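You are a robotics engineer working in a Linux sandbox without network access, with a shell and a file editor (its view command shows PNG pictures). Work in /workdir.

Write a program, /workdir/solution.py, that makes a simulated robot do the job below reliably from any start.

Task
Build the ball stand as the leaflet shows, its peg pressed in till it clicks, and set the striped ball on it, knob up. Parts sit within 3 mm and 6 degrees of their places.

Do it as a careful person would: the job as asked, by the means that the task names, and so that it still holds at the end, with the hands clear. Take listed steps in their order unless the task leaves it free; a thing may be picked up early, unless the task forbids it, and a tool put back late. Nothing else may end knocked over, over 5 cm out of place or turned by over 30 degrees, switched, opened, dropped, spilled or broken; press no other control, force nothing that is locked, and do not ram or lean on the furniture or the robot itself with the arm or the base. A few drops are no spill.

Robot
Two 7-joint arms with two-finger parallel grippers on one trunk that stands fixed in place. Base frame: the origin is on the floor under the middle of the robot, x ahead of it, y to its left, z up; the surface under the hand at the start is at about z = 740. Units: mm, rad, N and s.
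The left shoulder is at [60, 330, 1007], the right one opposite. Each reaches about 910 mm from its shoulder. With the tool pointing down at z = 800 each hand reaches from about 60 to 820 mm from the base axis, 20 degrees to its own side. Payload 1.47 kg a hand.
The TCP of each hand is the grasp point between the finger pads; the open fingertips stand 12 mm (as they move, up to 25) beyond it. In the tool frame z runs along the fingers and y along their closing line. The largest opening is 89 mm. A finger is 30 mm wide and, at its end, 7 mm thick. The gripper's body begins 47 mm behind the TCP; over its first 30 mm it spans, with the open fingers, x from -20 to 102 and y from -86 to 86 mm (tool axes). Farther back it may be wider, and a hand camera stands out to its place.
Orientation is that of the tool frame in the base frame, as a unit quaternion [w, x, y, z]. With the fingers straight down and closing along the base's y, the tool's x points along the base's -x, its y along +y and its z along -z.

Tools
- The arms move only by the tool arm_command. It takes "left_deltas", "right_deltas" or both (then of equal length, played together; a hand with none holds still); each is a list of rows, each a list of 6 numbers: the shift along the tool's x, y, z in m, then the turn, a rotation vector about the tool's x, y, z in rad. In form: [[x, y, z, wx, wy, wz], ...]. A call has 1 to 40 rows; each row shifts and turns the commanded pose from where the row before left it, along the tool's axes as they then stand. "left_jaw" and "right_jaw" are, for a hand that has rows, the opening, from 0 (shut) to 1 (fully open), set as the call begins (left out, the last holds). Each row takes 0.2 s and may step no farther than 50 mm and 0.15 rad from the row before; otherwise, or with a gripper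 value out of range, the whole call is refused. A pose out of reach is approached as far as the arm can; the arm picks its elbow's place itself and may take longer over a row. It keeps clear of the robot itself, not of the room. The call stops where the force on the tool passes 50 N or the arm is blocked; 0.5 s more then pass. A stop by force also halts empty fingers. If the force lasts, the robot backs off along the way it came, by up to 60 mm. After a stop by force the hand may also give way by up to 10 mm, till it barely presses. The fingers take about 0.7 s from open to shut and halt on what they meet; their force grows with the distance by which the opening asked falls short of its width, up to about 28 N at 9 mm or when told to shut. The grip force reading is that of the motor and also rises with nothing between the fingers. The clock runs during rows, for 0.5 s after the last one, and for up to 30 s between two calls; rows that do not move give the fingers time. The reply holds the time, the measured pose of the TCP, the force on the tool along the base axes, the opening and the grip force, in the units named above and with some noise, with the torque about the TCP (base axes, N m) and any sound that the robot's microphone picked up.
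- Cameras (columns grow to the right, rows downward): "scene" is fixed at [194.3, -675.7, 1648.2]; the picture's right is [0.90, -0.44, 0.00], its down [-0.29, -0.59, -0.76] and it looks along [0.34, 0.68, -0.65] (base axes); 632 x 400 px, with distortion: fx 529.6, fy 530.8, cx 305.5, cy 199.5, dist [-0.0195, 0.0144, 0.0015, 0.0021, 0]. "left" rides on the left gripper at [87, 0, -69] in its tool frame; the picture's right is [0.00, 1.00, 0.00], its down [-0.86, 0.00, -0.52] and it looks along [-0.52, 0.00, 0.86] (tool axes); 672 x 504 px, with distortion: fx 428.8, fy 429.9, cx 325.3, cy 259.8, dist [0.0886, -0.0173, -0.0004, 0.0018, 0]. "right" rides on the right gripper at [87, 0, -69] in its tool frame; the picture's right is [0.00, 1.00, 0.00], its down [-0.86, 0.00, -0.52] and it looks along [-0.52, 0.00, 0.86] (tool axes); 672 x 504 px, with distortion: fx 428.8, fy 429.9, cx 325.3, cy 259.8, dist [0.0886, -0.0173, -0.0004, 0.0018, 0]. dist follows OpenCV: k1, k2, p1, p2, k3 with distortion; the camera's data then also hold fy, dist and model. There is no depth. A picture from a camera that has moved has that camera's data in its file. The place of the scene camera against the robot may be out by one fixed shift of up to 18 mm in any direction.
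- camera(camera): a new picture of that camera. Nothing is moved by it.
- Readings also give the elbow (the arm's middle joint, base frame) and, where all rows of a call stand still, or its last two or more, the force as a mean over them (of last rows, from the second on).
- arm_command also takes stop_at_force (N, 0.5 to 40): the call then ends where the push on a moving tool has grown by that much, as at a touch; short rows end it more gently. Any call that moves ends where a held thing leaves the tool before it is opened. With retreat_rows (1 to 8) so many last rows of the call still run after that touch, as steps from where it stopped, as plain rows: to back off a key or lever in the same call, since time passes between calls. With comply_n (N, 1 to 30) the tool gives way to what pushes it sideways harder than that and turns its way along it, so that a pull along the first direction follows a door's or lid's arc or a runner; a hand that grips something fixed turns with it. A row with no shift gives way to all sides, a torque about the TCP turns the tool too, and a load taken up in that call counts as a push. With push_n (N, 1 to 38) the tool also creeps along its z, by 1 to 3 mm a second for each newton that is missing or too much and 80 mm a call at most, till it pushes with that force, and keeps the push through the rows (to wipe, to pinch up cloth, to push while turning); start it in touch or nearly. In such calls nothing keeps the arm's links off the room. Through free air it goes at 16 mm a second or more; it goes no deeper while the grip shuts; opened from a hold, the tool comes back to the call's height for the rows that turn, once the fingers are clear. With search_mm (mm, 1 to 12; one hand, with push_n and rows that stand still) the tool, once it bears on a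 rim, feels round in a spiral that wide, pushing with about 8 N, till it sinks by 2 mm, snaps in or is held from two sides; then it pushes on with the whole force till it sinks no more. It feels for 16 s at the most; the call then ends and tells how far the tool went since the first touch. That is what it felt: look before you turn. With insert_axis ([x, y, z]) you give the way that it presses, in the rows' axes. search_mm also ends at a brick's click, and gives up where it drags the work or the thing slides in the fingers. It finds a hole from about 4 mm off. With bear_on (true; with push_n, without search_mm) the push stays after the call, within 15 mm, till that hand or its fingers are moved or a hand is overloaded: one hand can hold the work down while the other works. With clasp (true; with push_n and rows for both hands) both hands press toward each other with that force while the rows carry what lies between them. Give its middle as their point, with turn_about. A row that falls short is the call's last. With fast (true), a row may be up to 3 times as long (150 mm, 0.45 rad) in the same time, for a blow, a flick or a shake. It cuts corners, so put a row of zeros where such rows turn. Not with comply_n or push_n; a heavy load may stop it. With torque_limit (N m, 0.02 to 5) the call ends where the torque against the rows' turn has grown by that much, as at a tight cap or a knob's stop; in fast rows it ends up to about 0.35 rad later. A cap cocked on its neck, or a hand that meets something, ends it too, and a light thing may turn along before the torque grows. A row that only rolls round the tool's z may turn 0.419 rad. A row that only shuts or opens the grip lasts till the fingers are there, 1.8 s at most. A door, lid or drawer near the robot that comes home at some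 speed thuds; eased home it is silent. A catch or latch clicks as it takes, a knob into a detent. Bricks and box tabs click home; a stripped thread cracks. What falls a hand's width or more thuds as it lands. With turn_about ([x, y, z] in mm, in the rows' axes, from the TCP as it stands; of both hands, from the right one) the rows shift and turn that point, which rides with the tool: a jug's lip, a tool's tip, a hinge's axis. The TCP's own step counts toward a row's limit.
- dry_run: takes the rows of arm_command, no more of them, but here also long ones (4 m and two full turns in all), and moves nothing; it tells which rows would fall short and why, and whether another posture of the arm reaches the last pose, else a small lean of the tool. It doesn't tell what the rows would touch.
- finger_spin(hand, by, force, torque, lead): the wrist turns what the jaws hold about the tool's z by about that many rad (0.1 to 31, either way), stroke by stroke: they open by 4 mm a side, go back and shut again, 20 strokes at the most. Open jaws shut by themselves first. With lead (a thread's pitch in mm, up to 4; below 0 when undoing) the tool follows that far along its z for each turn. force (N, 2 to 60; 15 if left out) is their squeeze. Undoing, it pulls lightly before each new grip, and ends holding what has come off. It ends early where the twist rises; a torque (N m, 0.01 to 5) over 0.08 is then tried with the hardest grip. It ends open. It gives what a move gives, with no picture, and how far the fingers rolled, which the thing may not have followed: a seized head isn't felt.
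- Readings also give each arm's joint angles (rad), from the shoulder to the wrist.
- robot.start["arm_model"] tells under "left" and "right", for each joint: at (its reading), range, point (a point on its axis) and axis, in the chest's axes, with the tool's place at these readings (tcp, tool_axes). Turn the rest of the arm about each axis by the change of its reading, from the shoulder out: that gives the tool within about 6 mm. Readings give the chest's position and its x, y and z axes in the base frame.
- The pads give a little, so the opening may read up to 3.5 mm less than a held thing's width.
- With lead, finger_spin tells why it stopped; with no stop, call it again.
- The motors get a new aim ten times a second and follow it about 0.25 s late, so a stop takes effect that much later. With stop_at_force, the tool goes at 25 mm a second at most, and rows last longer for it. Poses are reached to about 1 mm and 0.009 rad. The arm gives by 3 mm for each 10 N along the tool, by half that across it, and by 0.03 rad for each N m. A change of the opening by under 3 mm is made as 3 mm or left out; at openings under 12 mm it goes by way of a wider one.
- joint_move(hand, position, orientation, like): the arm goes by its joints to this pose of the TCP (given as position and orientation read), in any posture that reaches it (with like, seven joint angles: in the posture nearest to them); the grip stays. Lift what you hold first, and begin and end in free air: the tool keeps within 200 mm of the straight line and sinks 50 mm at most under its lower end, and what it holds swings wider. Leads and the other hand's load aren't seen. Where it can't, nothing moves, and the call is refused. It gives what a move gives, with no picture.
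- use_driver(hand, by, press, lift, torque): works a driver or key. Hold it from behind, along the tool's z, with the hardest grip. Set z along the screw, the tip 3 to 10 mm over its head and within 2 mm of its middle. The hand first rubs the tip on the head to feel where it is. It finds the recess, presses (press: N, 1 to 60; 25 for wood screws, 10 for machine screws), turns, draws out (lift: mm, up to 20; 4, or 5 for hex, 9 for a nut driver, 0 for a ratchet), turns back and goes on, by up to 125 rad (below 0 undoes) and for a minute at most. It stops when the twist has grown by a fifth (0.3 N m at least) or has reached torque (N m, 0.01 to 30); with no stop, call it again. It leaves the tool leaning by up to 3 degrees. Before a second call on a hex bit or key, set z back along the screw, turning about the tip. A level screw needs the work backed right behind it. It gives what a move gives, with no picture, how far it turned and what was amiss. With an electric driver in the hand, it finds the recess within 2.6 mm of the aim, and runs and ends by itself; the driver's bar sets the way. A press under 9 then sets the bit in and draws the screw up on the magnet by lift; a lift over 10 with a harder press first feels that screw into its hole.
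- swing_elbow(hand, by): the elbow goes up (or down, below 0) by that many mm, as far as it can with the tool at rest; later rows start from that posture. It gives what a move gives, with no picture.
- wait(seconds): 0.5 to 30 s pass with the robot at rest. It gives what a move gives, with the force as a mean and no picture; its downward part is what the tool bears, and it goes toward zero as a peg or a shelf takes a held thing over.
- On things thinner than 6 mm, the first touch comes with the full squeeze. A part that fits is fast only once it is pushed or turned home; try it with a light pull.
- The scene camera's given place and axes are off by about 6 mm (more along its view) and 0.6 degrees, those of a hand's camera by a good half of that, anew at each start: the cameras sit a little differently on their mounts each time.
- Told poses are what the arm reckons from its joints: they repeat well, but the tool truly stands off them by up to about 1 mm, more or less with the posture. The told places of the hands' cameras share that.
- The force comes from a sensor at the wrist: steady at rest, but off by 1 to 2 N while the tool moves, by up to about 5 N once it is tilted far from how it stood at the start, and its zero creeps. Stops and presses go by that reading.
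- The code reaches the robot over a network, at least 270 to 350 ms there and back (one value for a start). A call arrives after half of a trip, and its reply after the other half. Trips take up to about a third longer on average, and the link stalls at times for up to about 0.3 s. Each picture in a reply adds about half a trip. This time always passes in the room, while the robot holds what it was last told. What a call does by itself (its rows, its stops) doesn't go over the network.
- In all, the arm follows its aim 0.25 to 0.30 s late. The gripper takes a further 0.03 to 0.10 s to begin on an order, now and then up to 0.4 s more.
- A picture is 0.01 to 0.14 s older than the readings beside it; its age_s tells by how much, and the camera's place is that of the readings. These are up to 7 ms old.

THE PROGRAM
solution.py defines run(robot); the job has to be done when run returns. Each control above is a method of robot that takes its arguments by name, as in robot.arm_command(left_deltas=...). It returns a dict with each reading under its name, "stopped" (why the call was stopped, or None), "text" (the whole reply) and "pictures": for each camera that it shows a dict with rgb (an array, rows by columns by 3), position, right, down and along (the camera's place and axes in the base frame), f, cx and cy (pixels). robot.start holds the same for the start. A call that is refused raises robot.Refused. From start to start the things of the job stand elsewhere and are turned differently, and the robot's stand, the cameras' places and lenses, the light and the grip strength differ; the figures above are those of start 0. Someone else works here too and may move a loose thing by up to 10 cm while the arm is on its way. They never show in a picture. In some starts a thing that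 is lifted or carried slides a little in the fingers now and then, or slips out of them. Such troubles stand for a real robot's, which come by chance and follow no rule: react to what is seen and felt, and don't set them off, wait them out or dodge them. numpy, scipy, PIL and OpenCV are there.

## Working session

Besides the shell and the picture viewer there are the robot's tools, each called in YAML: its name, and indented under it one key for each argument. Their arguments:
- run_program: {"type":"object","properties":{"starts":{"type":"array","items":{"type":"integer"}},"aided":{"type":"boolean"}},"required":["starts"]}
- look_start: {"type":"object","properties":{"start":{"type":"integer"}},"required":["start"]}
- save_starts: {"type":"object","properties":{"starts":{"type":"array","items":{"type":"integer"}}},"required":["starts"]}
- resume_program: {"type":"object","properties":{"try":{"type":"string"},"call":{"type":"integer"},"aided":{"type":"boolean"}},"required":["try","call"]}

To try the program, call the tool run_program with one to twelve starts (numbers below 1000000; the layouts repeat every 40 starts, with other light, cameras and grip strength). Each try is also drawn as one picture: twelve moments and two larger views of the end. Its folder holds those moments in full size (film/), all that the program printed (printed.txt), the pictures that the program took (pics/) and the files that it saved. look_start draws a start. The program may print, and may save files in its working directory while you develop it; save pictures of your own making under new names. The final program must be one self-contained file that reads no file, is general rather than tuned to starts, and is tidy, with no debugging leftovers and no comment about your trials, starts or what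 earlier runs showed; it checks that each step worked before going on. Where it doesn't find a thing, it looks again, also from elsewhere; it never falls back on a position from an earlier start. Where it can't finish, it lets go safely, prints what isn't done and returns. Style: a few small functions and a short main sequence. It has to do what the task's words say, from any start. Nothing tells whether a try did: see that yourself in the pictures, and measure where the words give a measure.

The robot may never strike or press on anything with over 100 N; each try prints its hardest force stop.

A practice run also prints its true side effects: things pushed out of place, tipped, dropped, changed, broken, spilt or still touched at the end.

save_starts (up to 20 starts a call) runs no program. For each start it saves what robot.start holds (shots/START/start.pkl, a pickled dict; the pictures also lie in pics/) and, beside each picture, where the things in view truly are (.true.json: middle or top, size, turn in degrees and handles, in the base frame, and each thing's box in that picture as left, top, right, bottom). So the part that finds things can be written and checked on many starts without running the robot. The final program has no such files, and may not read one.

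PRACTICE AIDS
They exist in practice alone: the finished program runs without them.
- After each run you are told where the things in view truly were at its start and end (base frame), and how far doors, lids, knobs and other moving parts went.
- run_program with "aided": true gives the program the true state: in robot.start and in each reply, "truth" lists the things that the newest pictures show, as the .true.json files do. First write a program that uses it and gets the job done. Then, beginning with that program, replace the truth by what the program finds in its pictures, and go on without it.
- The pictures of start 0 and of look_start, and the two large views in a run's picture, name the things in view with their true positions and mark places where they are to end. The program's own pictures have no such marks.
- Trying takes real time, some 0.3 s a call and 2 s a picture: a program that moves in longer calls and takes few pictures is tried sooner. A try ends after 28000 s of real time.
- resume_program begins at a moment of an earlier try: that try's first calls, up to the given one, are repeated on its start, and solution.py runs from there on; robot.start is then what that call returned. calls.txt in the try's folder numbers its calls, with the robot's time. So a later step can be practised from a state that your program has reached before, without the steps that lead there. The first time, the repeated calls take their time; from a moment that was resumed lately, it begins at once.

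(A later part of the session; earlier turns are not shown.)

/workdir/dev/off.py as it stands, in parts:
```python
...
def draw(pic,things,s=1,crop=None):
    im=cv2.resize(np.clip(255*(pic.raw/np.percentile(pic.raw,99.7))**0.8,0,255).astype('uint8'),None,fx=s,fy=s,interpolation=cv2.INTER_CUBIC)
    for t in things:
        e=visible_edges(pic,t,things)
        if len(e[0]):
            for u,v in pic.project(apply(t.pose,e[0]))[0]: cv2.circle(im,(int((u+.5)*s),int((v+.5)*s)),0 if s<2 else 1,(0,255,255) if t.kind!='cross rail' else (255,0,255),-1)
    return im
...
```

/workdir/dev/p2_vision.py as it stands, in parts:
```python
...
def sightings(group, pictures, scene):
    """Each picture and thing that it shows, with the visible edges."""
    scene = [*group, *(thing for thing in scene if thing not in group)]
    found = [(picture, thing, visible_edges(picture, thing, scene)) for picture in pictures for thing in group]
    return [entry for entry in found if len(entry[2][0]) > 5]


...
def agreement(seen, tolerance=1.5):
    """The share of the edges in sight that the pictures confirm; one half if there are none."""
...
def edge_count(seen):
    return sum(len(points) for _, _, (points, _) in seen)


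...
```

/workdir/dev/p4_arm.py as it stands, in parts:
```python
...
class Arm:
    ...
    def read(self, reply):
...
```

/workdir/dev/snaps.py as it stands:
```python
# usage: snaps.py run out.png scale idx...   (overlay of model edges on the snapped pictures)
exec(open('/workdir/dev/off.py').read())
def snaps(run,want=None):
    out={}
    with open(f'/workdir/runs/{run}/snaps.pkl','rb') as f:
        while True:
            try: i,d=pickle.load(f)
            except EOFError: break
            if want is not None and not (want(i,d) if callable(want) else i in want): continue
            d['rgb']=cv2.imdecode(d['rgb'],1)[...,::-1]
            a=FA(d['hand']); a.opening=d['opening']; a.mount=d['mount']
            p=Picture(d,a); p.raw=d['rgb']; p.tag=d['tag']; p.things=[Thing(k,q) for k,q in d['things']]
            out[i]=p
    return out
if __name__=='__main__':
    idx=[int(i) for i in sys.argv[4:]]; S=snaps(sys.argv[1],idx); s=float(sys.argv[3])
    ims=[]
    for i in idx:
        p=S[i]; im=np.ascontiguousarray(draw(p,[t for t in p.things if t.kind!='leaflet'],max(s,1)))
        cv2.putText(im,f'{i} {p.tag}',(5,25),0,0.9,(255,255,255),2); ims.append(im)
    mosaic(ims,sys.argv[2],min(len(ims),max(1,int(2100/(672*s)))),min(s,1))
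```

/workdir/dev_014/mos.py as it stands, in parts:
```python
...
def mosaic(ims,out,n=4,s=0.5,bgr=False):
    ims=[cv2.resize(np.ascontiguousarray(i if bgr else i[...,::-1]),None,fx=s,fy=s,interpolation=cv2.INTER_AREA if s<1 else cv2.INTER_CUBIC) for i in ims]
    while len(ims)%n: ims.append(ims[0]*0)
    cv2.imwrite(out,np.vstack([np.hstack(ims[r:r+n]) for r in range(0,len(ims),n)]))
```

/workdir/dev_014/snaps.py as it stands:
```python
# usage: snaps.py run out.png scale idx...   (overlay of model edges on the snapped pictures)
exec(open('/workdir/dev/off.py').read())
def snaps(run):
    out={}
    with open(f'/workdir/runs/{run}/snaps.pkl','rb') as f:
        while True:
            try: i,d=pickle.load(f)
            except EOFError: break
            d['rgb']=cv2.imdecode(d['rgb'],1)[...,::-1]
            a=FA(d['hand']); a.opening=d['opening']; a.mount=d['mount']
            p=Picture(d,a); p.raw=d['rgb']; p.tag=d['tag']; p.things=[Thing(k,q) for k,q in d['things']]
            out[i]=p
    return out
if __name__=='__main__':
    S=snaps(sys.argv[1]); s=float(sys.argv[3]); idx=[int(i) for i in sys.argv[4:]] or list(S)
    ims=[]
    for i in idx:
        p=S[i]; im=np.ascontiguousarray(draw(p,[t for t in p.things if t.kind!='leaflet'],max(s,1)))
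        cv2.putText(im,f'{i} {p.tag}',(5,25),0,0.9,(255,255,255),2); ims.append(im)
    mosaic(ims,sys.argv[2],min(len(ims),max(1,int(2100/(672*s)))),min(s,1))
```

View /workdir/v/m.png

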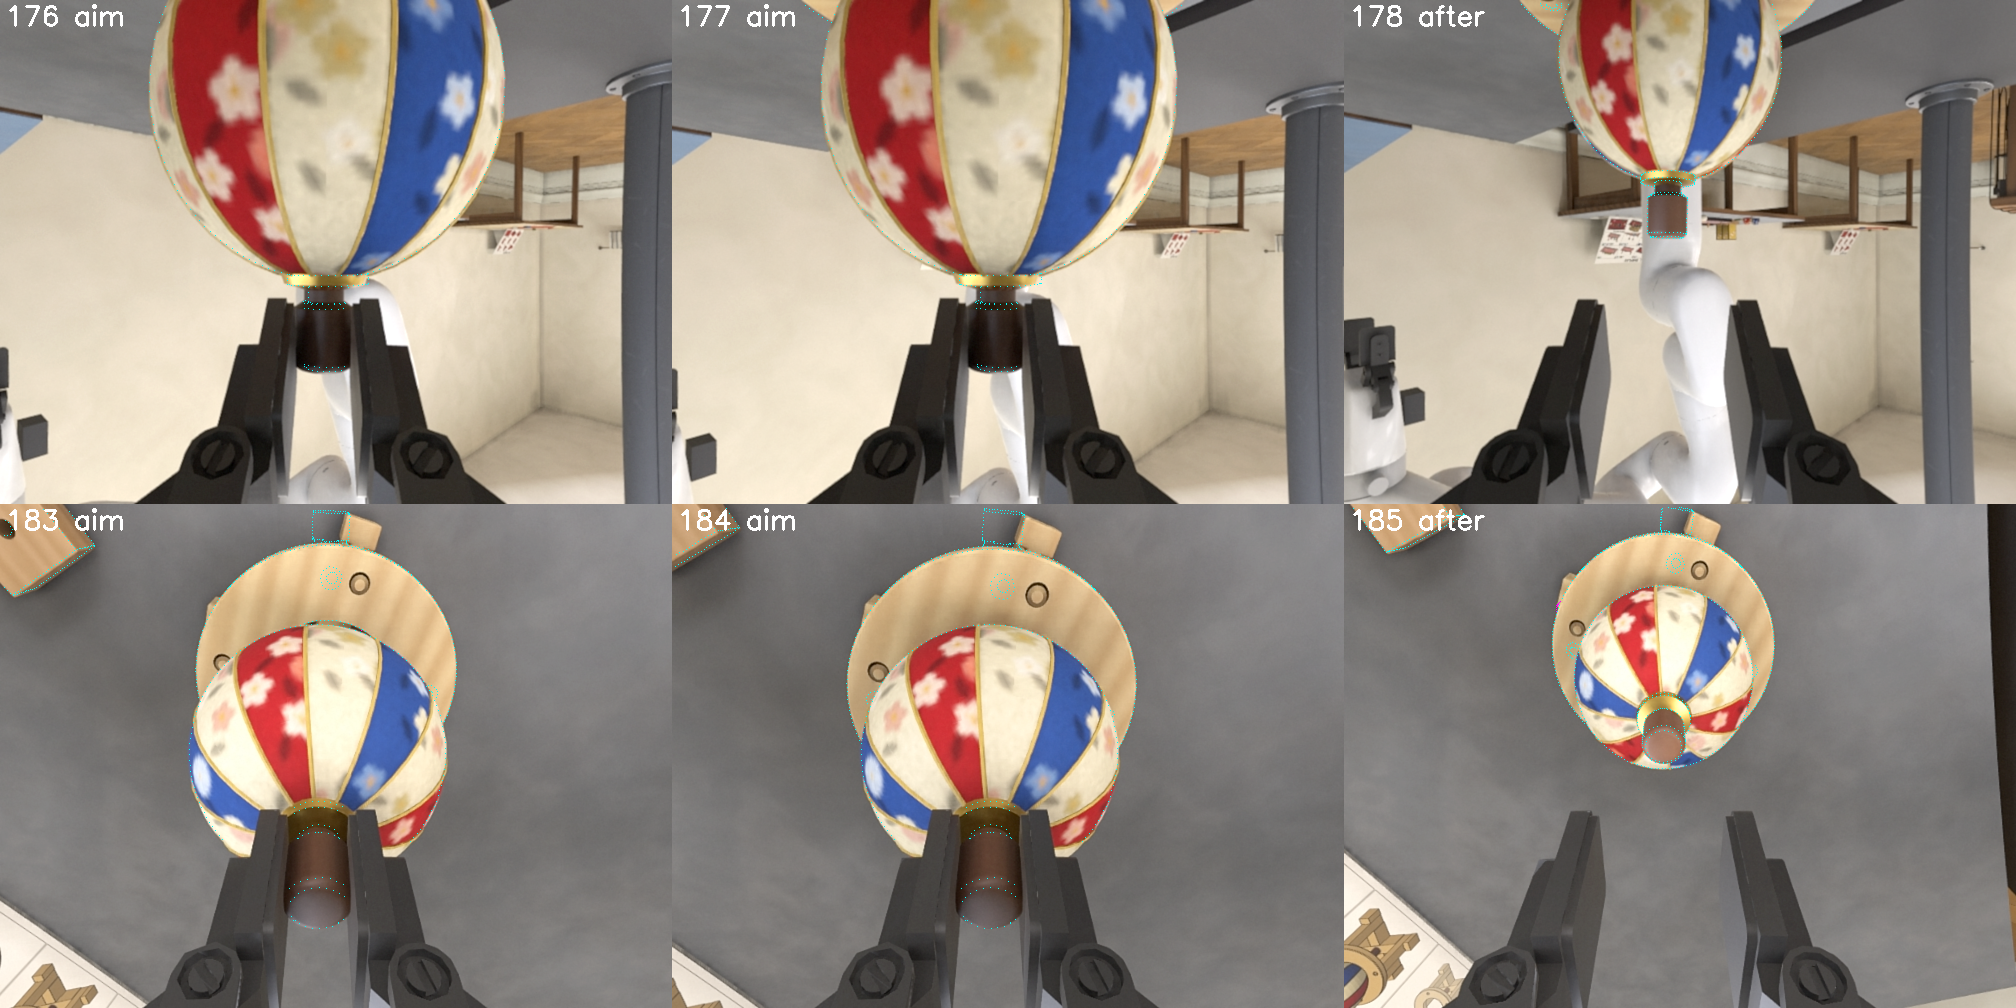

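```bash
cd /workdir; L=runs/027_start277/log.txt; grep -n -E "MOVE|TROUBLE|RESULT|LOST|PRESS|SEAT|held" $L | cut -c1-150 | sed -n '1,90p'
```

```text
101: 573 MOVE lower rail left final cost 0.0 [446.  84. 740.] tilt 0 lean 0 -> [410.  40. 740.] tilt 0 lean 0
122: 631 held 0.84 | vs truth [-0.2 -4.2 -0.4] yaw 0.4 tilt 0.4/0.0
127: 637 held 0.85 | vs truth [ 0.6 -3.6 -0.7] yaw 0.4 tilt 0.5/0.0
131: 644 SEAT lower rail 0 -0.02 [-0.05  0.74  0.01 -0.04  0.1   0.13]
136: 651 RESULT lower rail [-0.5   0.71 -0.    0.   -0.   -0.19] | vs truth [ 0.9 -3.1 -0. ] yaw -0.2 tilt 0.0/0.0
138: 679 MOVE cross rail left final cost 1.6 [576.  77. 740.] tilt 0 lean 0 -> [411.  40. 740.] tilt 0 lean 0
147: 696 TROUBLE the cross rail is not where it should be
230: 923 MOVE cross rail left final cost 1.6 [648. 121. 740.] tilt 0 lean 0 -> [409.  40. 740.] tilt 0 lean 0
265: 979 held 0.48 | vs truth [-3.5 -0.9 -8.1] yaw 0.7 tilt 8.7/0.0
278: 987 held 0.79 | vs truth [-3.2 -1.8 -0.5] yaw 0.4 tilt 8.2/8.0
284: 997 SEAT cross rail 0 -0.67 [ 0.46  0.    0.67  0.19 -0.12 -0.02]
290:1003 RESULT cross rail [-0.72 -0.11 -0.    0.   -0.    0.2 ] | vs truth [-3.  -1.6 -0. ] yaw -0.0 tilt 0.0/0.0
292:1014 MOVE peg right final cost 15.7 [676.  14. 748.] tilt 90 lean 50 -> [408.  41. 754.] tilt 0 lean 40
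313:1048 held 0.76 | vs truth [-0.9 -1.2 -0.7] yaw -2.1 tilt 0.2/1.0
320:1053 held 0.78 | vs truth [-1.  -0.7 -0.6] yaw -2.1 tilt 0.2/1.0
326:1063 SEAT peg 0 -1.09 [ 0.78 -0.49  0.76  0.12 -0.1  -0.01]
332:1068 RESULT peg [-1.32 -0.37 -0.01 -0.    0.   -0.12] | vs truth [ 0.5 -1.4  1. ] yaw -3.3 tilt 0.0/1.0
339:1091 PRESS -0.05
344:1107 MOVE post left final cost 0.0 [469. 234. 740.] tilt 0 lean 0 -> [372.   6. 740.] tilt 0 lean 0
365:1139 held 0.84 | vs truth [-0.6  2.6  0. ] yaw 0.1 tilt 0.0/0.0
372:1145 held 0.82 | vs truth [-0.3  2.1 -0.2] yaw -0.4 tilt 0.1/0.0
378:1155 SEAT post 0 -0.58 [-0.49  0.09  0.58 -0.04 -0.03  0.23]
384:1160 RESULT post [ 0.01  0.43 -0.   -0.   -0.   -0.27] | vs truth [-0.9  2.4 -0.1] yaw -0.4 tilt 0.0/0.0
386:1165 MOVE post left final cost 0.0 [627. 238. 740.] tilt 0 lean 0 -> [450.  82. 740.] tilt 0 lean 0
407:1190 held 0.87 | vs truth [-0.1 -3.4  0.3] yaw 0.3 tilt 0.2/0.0
414:1196 held 0.79 | vs truth [-0.  -4.1 -0. ] yaw -0.2 tilt 0.2/0.0
420:1208 SEAT post 0 0.64 [ 0.28  0.81 -0.63 -0.03  0.21  0.05]
426:1214 RESULT post [-0.67  0.28  0.   -0.   -0.   -0.08] | vs truth [-0.3 -3.4 -0.1] yaw -0.2 tilt 0.0/0.0
428:1218 MOVE post left final cost 0.0 [544. 283. 740.] tilt 0 lean 0 -> [375.  77. 740.] tilt 0 lean 0
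463:1249 held 0.33 | vs truth [-0.3  2.9 -0.7] yaw -0.3 tilt 0.5/0.0
468:1266 TROUBLE the post has slid in the fingers
546:1418 MOVE post left final cost 0.0 [588. 217. 740.] tilt 0 lean 0 -> [374.  78. 740.] tilt 0 lean 0
581:1474 held 0.35 | vs truth [-0.3  3.4 -1. ] yaw -0.3 tilt 0.3/1.0
602:1489 held 0.39 | vs truth [-0.8  3.8 -0.2] yaw -0.3 tilt 0.4/1.0
609:1504 SEAT post 0 23.52 [  0.18  -0.44 -23.51   0.04  -0.13   0.1 ]
629:1513 held 0.41 | vs truth [-0.8  3.1 -0.4] yaw -0.3 tilt 0.6/1.0
636:1527 SEAT post 1 23.04 [ -0.02   0.08 -23.05   0.72  -0.28   0.13]
656:1534 held 0.34 | vs truth [-0.4  3.2 -0.1] yaw -0.3 tilt 0.4/1.0
661:1549 TROUBLE the post has slid in the fingers
739:1694 MOVE post left final cost 0.5 [550. 283. 740.] tilt 0 lean 10 -> [373.  77. 740.] tilt 0 lean 10
774:1742 held 0.33 | vs truth [-0.1  2.8 -0.7] yaw -0.0 tilt 0.2/0.0
779:1758 TROUBLE the post has slid in the fingers
857:1886 MOVE post left final cost 0.5 [582. 216. 740.] tilt 0 lean 10 -> [374.  78. 740.] tilt 0 lean 10
892:1935 held 0.38 | vs truth [-1.   1.8 -0.2] yaw -0.3 tilt 0.4/0.0
913:1944 held 0.38 | vs truth [-0.3  1.7  0.2] yaw -0.3 tilt 0.6/0.0
920:1955 SEAT post 0 23.84 [  3.41  -0.13 -23.61   0.44   0.69   0.19]
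940:1964 held 0.43 | vs truth [-0.9  1.9 -0.2] yaw 0.1 tilt 0.6/1.0
947:1977 SEAT post 1 24.02 [  4.55   0.12 -23.59  -0.14  -0.22  -0.38]
967:1983 held 0.39 | vs truth [-0.6  2.7 -0.2] yaw 0.1 tilt 0.7/1.0
974:1996 SEAT post 2 24.26 [  3.44   0.36 -23.85   0.38   0.32   0.18]
994:2003 held 0.47 | vs truth [ 0.1  2.5 -0.4] yaw -0.3 tilt 0.5/0.0
1001:2017 SEAT post 3 23.81 [  5.1    0.28 -23.45   0.62   0.43   0.03]
1021:2023 held 0.39 | vs truth [-0.2  1.9 -0.2] yaw -0.7 tilt 0.6/1.0
1028:2038 SEAT post 4 23.94 [  3.87   1.32 -23.62   0.19   0.3   -0.09]
1048:2045 held 0.44 | vs truth [-0.3  2.1 -0.5] yaw -0.1 tilt 0.4/0.0
1055:2058 SEAT post 5 23.76 [  4.46  -0.61 -23.34   0.14   0.36  -0.13]
1075:2065 held 0.47 | vs truth [-0.2  1.6 -0.4] yaw -0.2 tilt 0.4/0.0
1082:2080 SEAT post 6 24.11 [  2.44  -0.02 -23.7    0.03   0.36  -0.09]
1102:2087 held 0.44 | vs truth [-0.4  2.2 -0.4] yaw -0.1 tilt 0.4/1.0
1109:2101 SEAT post 7 23.23 [  6.19   0.33 -22.85   0.34   0.5   -0.02]
1115:2116 TROUBLE the post does not go into its place
1193:2272 MOVE post left final cost 0.5 [556. 284. 740.] tilt 0 lean 10 -> [374.  77. 740.] tilt 0 lean 10
1214:2318 held 0.75 | vs truth [-5.  -0.1 -0.5] yaw 0.2 tilt 0.3/0.0
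1221:2325 held 0.84 | vs truth [-4.4 -0.2 -0. ] yaw -0.2 tilt 1.0/0.0
1228:2340 SEAT post 0 21.83 [ -3.68  -0.09 -21.52   0.15   0.2   -0.19]
1234:2347 held 0.83 | vs truth [-4.2 -0.8 -0.2] yaw -0.2 tilt 0.4/1.0
1240:2359 SEAT post 1 -0.27 [ 0.71 -0.18  0.14  0.34  0.23 -0.21]
1246:2364 RESULT post [-1.72 -0.23 -0.    0.    0.    0.07] | vs truth [-2.9 -1.1 -0. ] yaw -0.3 tilt 0.0/0.0
1248:2370 MOVE post left final cost 0.5 [577. 218. 740.] tilt 0 lean 10 -> [450.   1. 740.] tilt 0 lean 10
1269:2399 held 0.75 | vs truth [-3.9  0.2  0.1] yaw -0.6 tilt 0.4/0.0
1276:2407 held 0.7 | vs truth [-4.  -0.2 -0.8] yaw -0.0 tilt 0.4/0.0
1283:2419 SEAT post 0 22.02 [ -3.61   0.2  -21.73   0.18  -0.02   0.21]
1289:2424 held 0.76 | vs truth [-4.  -0.7 -0.9] yaw 0.5 tilt 0.2/0.0
1296:2437 SEAT post 1 21.64 [ -3.37   0.25 -21.38   0.26  -0.08   0.26]
1302:2443 held 0.77 | vs truth [-4.6 -0.1 -0.9] yaw 0.5 tilt 0.1/0.0
1308:2456 SEAT post 2 -0.85 [-1.04 -0.1   0.87  0.1   0.07  0.14]
1314:2464 RESULT post [-0.24 -0.27 -0.    0.    0.   -0.1 ] | vs truth [-2.8 -1.5  0. ] yaw 0.5 tilt 0.0/0.0
1316:2472 MOVE ball right stop cost 0.0 [ 653. -157.  798.] tilt 0 lean 0 -> [ 574. -267.  796.] tilt 0 lean 0
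1337:2501 held 0.71 | vs truth [-1.4 -0.4 -0.6] yaw -44.0 tilt 0.3/1.0
1343:2506 held 0.73 | vs truth [-1.2 -0.4  0. ] yaw -44.0 tilt 0.3/1.0
1347:2512 SEAT ball 0 0.33 [-0.24 -0.23 -0.33 -0.38  0.19  0.02]
1352:2517 RESULT ball [-0.12 -0.25  0.01  0.06  0.49  0.  ] | vs truth [-1.3 -0.7 -0.4] yaw -44.0 tilt 0.5/1.0
1354:2526 MOVE top ring right final cost 0.0 [ 705. -171.  740.] tilt 0 lean 0 -> [413.  39. 814.] tilt 0 lean 0
1375:2562 held 0.77 | vs truth [ 1.  -1.1 -0.5] yaw -0.2 tilt 0.4/0.0
1381:2570 held 0.78 | vs truth [ 0.7 -0.6 -1.1] yaw -0.2 tilt 0.5/1.0
1386:2581 SEAT top ring 0 -1.45 [0.75 0.02 1.46 0.14 0.32 0.1 ]
1392:2588 RESULT top ring [ 0.1   0.42 -0.01  0.    0.   -0.3 ] | vs truth [-0.1 -1.  -0. ] yaw -0.4 tilt 0.0/0.0
1394:2596 MOVE ball right final cost 0.0 [ 574. -266.  796.] tilt 0 lean 0 -> [416.  40. 856.] tilt 0 lean 0
1415:2626 held 0.71 | vs truth [-1.1 -1.1 -0.3] yaw -44.1 tilt 0.5/1.0
1421:2636 held 0.7 | vs truth [-0.3 -1.5 -0.1] yaw -44.1 tilt 0.6/1.0
```

```bash
cd /workdir; L=runs/027_start277/log.txt; grep -E "mount|THING" $L | head -14 | cut -c1-150; sed -n '428,468p' $L | grep -v adopt | cut -c1-170; grep -h -A1 " mount" runs/02[67]*/log.txt | grep mount | cut -c6-70 | paste - - | head -30; cd dev; python snaps.py 027_start277 ../v/m.png 1 $(python - <<'EOF'
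exec(open('snaps.py').read().split("if __name__")[0])
S=snaps('027_start277',lambda i,d:d['tag']!='survey' and 60<i<90)
k=[i for i,p in S.items() if p.tag=='slid'][0]
print(k-8,k-7,k-4,k-2,k-1,k)
EOF
)
```

```text
 343 mount [-1.99  1.48 -1.1   0.32 -0.51  0.21]
 343 mount [-2.36 -0.04 -3.07  0.   -0.16 -0.28]
 544 THING leaflet [728.38 224.31 740.  ] yaw 8.2 tilt 27.0 new | vs truth [-28.4  -7.1  -0.9] yaw 0.2 tilt 27.0/0.0
 544 THING ball [ 652.43 -157.41  797.92] yaw 0.0 tilt 0.2 new | vs truth [ 0.1 -2.4 -0.1] yaw 16.0 tilt 0.2/0.0
 544 THING top ring [ 704.78 -170.99  740.  ] yaw 41.2 tilt 0.0 new | vs truth [-1.2 -2.  -0. ] yaw 0.2 tilt 0.0/0.0
 544 THING lower rail [446.29  84.45 740.01] yaw 38.8 tilt 0.0 new | vs truth [-0.7 -2.5  0. ] yaw -0.2 tilt 0.0/0.0
 544 THING cross rail [575.7   77.14 740.  ] yaw 97.7 tilt 0.0 new | vs truth [-0.3 -2.9  0. ] yaw -0.3 tilt 0.0/0.0
 544 THING block [ 524.44 -107.55  740.01] yaw -0.0 tilt 0.0 new | vs truth [-0.6 -2.5  0. ] yaw -0.0 tilt 0.0/0.0
 544 THING cork ring [ 574.39 -267.33  740.01] yaw 0.5 tilt 0.0 new | vs truth [-0.6 -2.3  0. ] yaw 0.5 tilt 0.0/0.0
 544 THING post [470.   234.55 740.  ] yaw -11.7 tilt 0.0 new | vs truth [-1.  -3.5 -0. ] yaw 0.3 tilt 0.0/0.0
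 544 THING post [628.1  238.67 740.  ] yaw 21.3 tilt 0.0 new | vs truth [-0.9 -3.3 -0. ] yaw 0.3 tilt 0.0/0.0
 544 THING post [545.16 283.35 740.  ] yaw 78.6 tilt 0.0 new | vs truth [-0.8 -3.6 -0. ] yaw -1.4 tilt 0.0/0.0
 544 THING post [588.65 217.67 740.  ] yaw 81.1 tilt 0.0 new | vs truth [-0.3 -3.3 -0. ] yaw -0.9 tilt 0.0/0.0
 544 THING peg [675.92  13.91 748.  ] yaw 11.8 tilt 90.0 new | vs truth [-1.2 -2.6  0. ] yaw 9.8 tilt 90.0/91.0
1218 MOVE post left final cost 0.0 [544. 283. 740.] tilt 0 lean 0 -> [375.  77. 740.] tilt 0 lean 0
1223   call l 510.4 [545.4 281.6 895.7] err [-1.4  1.3 -0.7 -0.  -0.2  0.5] F [0.2, 0.1, 0.0] open 34.4 0.1   
1224 picture 79
1224 track ['post'] 0.92 [-1.22  3.11  0.    0.   -0.    0.59] | vs truth [ 1.6 -3.2 -0. ] yaw 0.1 tilt 0.0/0.0
1227   call l 513.4 [547.6 283.3 860.3] err [-0.5  0.  -0.3 -0.  -0.2 -0. ] F [-0.2, -0.2, 0.0] open 34.4 0.1 8  
1228 picture 80
1228 track ['post'] 0.89 [ 0.07  0.07 -0.   -0.   -0.    0.15] | vs truth [ 1.7 -3.3 -0. ] yaw 0.3 tilt 0.0/0.0
1230   call l 516.6 [548.1 283.4 821.6] err [-0.3  0.5 -0.6  0.1 -0.2  0.2] F [0.4, -0.4, 0.3] open 34.4 0.1 8  
1231   call l 517.9 [547.5 283.5 814.9] err [-0.3 -0.1  0.1  0.1 -0.2  0.2] F [0.3, -0.1, 0.0] open 34.4 0.1 8  
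1232 picture 81
1232 track ['post'] 0.9 [ 0.14  0.3   0.   -0.    0.   -0.28] | vs truth [ 2.  -3.4 -0. ] yaw -0.0 tilt 0.0/0.0
1235   call l 520.5 [547.7 283.6 814.9] err [-0.2  0.  -0.2 -0.  -0.3  0.2] F [0.2, -0.1, 0.1] open 17.9 28.0   
1236 picture 82
1236 track ['post'] 0.32 [ 0.65 -1.94 -0.   -0.    0.   -0.  ] | vs truth [-2.3 -2.7 -1. ] yaw 0.0 tilt 0.0/0.0
1236 track ['post'] 0.34 [-0.   -0.03 -0.01  0.31  0.   -0.03] | vs truth [-2.6 -2.7 -1. ] yaw 0.0 tilt 0.3/0.0
1236 hold [-0.61 -2.37 -0.16 -0.31  0.21  0.03]
1238   call l 522.5 [547.9 283.8 845.8] err [ 0.2  0.2 -1.   0.  -0.  -0. ] F [0.1, -0.3, -0.1] open 17.9 27.4   
1246   call l 527.5 [373.9  76.6 874.3] err [-1.3 -1.5 -0.5 -0.1  0.2  0.1] F [0.4, -0.1, -0.1] open 17.9 27.6   
1248 picture 83
1249 track ['post'] 0.32 [-0.    0.13 -0.01  0.17  0.   -0.  ] | vs truth [-0.3  2.9 -0.7] yaw -0.3 tilt 0.5/0.0
1249 held 0.33 | vs truth [-0.3  2.9 -0.7] yaw -0.3 tilt 0.5/0.0
1258   call l 534.4 [552.7 284.5 860. ] err [ 1.   2.3 -0.2 -0.4  0.   0.3] F [0.1, -0.4, -0.1] open 17.9 27.7   
1263   call l 537.5 [552.9 284.3 813.8] err [-0.2  0.2 -6.9 -0.5  0.   0.3] F [0.0, -0.2, 0.9] open 17.9 28.4 4 stopped in row 3 (left hand): touch 
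1264   call l 539.5 [553.  284.2 813.8] err [-0.1  0.1  0.  -0.5  0.   0.3] F [0.3, -0.1, 0.1] open 33.9 0.1   
1266   call l 541.1 [551.6 284.6 894.2] err [-0.1 -0.9 -0.4 -0.5  0.   0. ] F [0.0, 0.0, -0.1] open 33.9 0.1   
1266 TROUBLE the post has slid in the fingers
mount [-1.81  1.73  3.29 -0.16 -0.32 -0.08]	mount [-0.94  0.35  0.99 -0.07 -0.33  0.22]
mount [-2.68 -3.08 -3.76  0.31  0.13  0.08]	mount [ 1.89 -0.42  0.06 -0.08  0.02 -0.09]
mount [ 0.12  1.92 -0.34 -0.35  0.5  -0.04]	mount [ 0.16 -2.    3.75  0.06 -0.23  0.12]
mount [ 1.61 -1.22  6.78  0.2   0.12  0.39]	mount [-0.52 -0.05  0.04  0.04 -0.38  0.14]
mount [ 2.37 -0.93 -3.93 -0.22 -0.34  0.13]	mount [ 3.73  1.3   0.11 -0.25  0.41  0.08]
mount [-0.31  1.2  -1.52 -0.36  0.01 -0.15]	mount [ 0.   -0.03 -0.03 -0.01 -0.03 -0.37]
mount [-2.94  0.35  1.84  0.2  -0.   -0.18]	mount [ 4.27 -1.66 -0.23  0.02  0.32 -0.09]
mount [-1.8   2.22  2.72  0.29  0.07 -0.17]	mount [-1.38  1.62  1.09  0.02  0.08 -0.48]
mount [-0.65  1.79 -0.76 -0.01  0.13  0.07]	mount [-0.8  -2.67 -1.67  0.47  0.33  0.64]
mount [-3.04  4.14 -3.09  0.12  0.08  0.16]	mount [ 4.27  0.6   3.06 -0.07  0.17 -0.17]
mount [ 1.17  0.87 -3.79  0.09  0.08  0.19]	mount [ 2.31  0.16  0.78 -0.05 -0.19  0.  ]
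mount [-2.06 -0.96  1.89  0.28 -0.01  0.03]	mount [ 1.38 -2.51 -2.03 -0.16  0.39 -0.39]
mount [-1.5  -1.99  0.05 -0.06  0.25 -0.02]	mount [ 5.43  1.07 -1.24  0.02  0.2  -0.25]
mount [ 0.57 -5.37  5.68  0.21  0.07 -0.09]	mount [ 3.71 -1.05  3.4  -0.19  0.24 -0.07]
mount [ 1.33  0.76  2.25 -0.19  0.36 -0.05]	mount [ 0.09  1.71  0.11 -0.57 -0.03 -0.2 ]
mount [-1.27  2.44 -1.83 -0.26  0.22  0.27]	mount [ 1.   -0.7  -3.09  0.24  0.06  0.38]
mount [ 5.    1.76 -4.36  0.19 -0.16  0.03]	mount [-3.38  2.52 -4.4   0.05 -0.08  0.43]
mount [ 2.39 -1.97 -2.87  0.02  0.19 -0.25]	mount [ 4.87  2.51  8.74  0.02 -0.34  0.08]
mount [-2.51 -1.62  2.15 -0.1  -0.52  0.47]	mount [-3.67  2.74  8.71 -0.04  0.13 -0.02]
mount [-1.04  0.13  3.74  0.02 -0.07 -0.08]	mount [-2.42 -0.41 -5.43  0.07  0.32 -0.09]
mount [-1.91 -1.79  7.06 -0.18  0.08 -0.06]	mount [ 1.36 -2.45 -5.58  0.05 -0.22  0.22]
mount [ 0.52 -0.18  3.1  -0.01 -0.08  0.35]	mount [ 2.68  0.48 -1.68 -0.25 -0.11 -0.3 ]
mount [-1.99  1.48 -1.1   0.32 -0.51  0.21]	mount [-2.36 -0.04 -3.07  0.   -0.16 -0.28]
mount [-2.6   1.82  8.98 -0.31  0.46 -0.12]	mount [ 2.5   2.99  1.   -0.29  0.03 -0.01]
```

View /workdir/v/m.png

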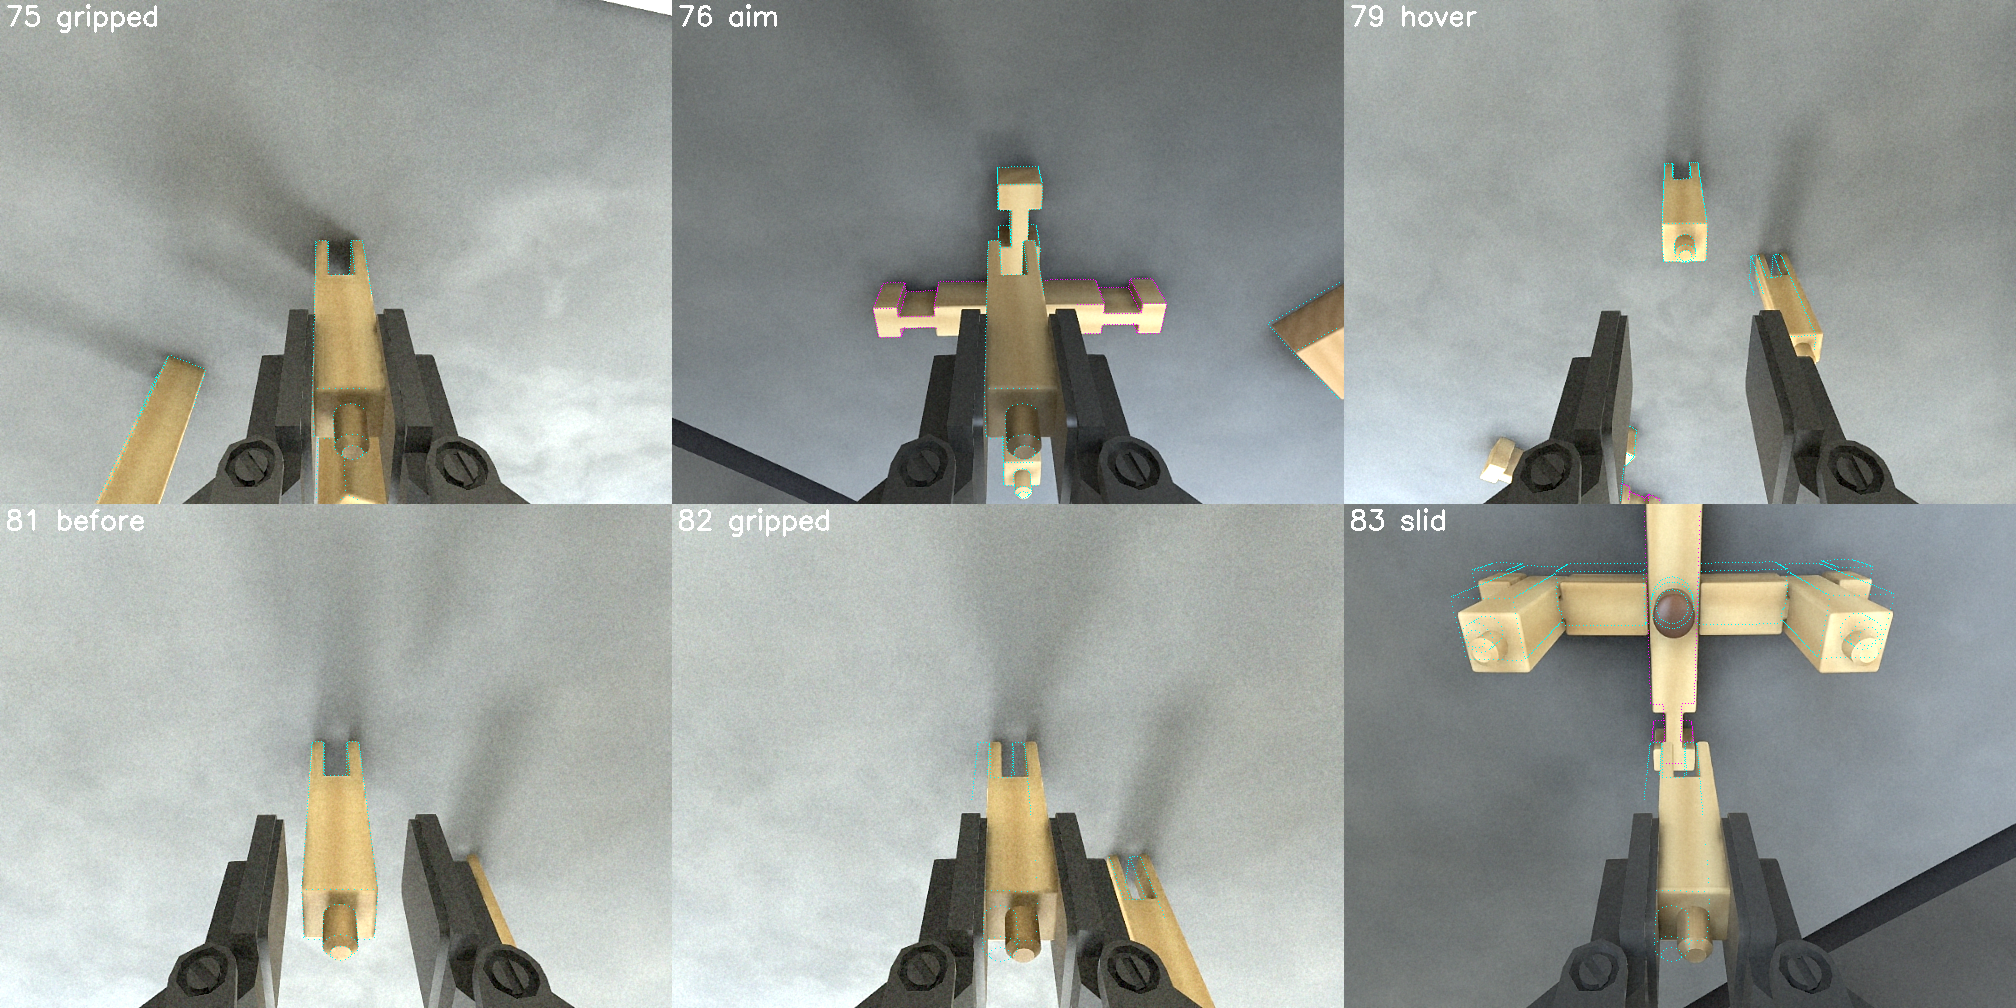

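```bash
cd /workdir/dev; cat > t_cal.py <<'EOF'
import sys
exec(open('snaps.py').read().split("if __name__")[0])
for f in ['p4_arm','p5_plan','p6_job']: exec(compile(open(f+'.py').read(),f,'exec'))
LOG=lambda *a:None
run=sys.argv[1]
S=snaps(run,lambda i,d:i<20 and d['tag']=='survey'); pics=list(S.values()); things=pics[0].things
parts=[t for t in things if t.kind not in('ball','leaflet')]
for i,p in S.items():
    s=sightings(parts,[p],things); print(i,edge_count(s),'%.2f'%agreement(s),end=' | ')
mosaic([np.ascontiguousarray(draw(S[i],parts,1)) for i in (3,7,8,9,17,18)],'../v/m.png',3,1)
EOF
python t_cal.py 027_start277; grep -E "^ *[0-9]+ find" ../runs/027_start277/log.txt | head -12
```

```text
0 1101 0.70 | 1 2082 0.85 | 2 835 0.65 | 3 646 0.56 | 4 1155 0.85 | 5 2897 0.73 | 6 1310 0.70 | 7 2283 0.25 | 8 2133 0.33 | 9 2326 0.32 | 10 269 0.82 | 11 644 0.88 | 12 724 0.84 | 13 596 0.83 | 14 1077 0.84 | 15 2080 0.82 | 16 883 0.76 | 17 1056 0.55 | 18 799 0.55 | 19 1740 0.78 |  120 find leaflet try_out 3 0.79 [795.69 237.76 872.09]
 125 find sphere try_out 9 0.78 [ 651.27 -159.23  793.23]
 134 find top ring try_out 9 0.82 [ 702.9  -173.36  745.  ]
 145 find lower rail try_out 3 0.73 [444.73  78.09 752.  ]
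 164 find cross rail try_out 3 0.72 [574.93  70.8  752.  ]
 172 find block try_out 2 0.9 [ 521.87 -106.78  752.  ]
 176 find cork ring try_out 1 0.91 [ 578.63 -266.25  747.  ]
 210 find post try_out 18 0.64 [468.32 229.73 782.  ]
 242 find post try_out 18 0.61 [627.17 233.14 782.  ]
 263 find post try_out 12 0.6 [538.02 287.39 782.  ]
 284 find post try_out 18 0.48 [594.19 211.34 782.  ]
 295 find peg try_out 4 0.79 [659.87  10.29 748.  ]
```

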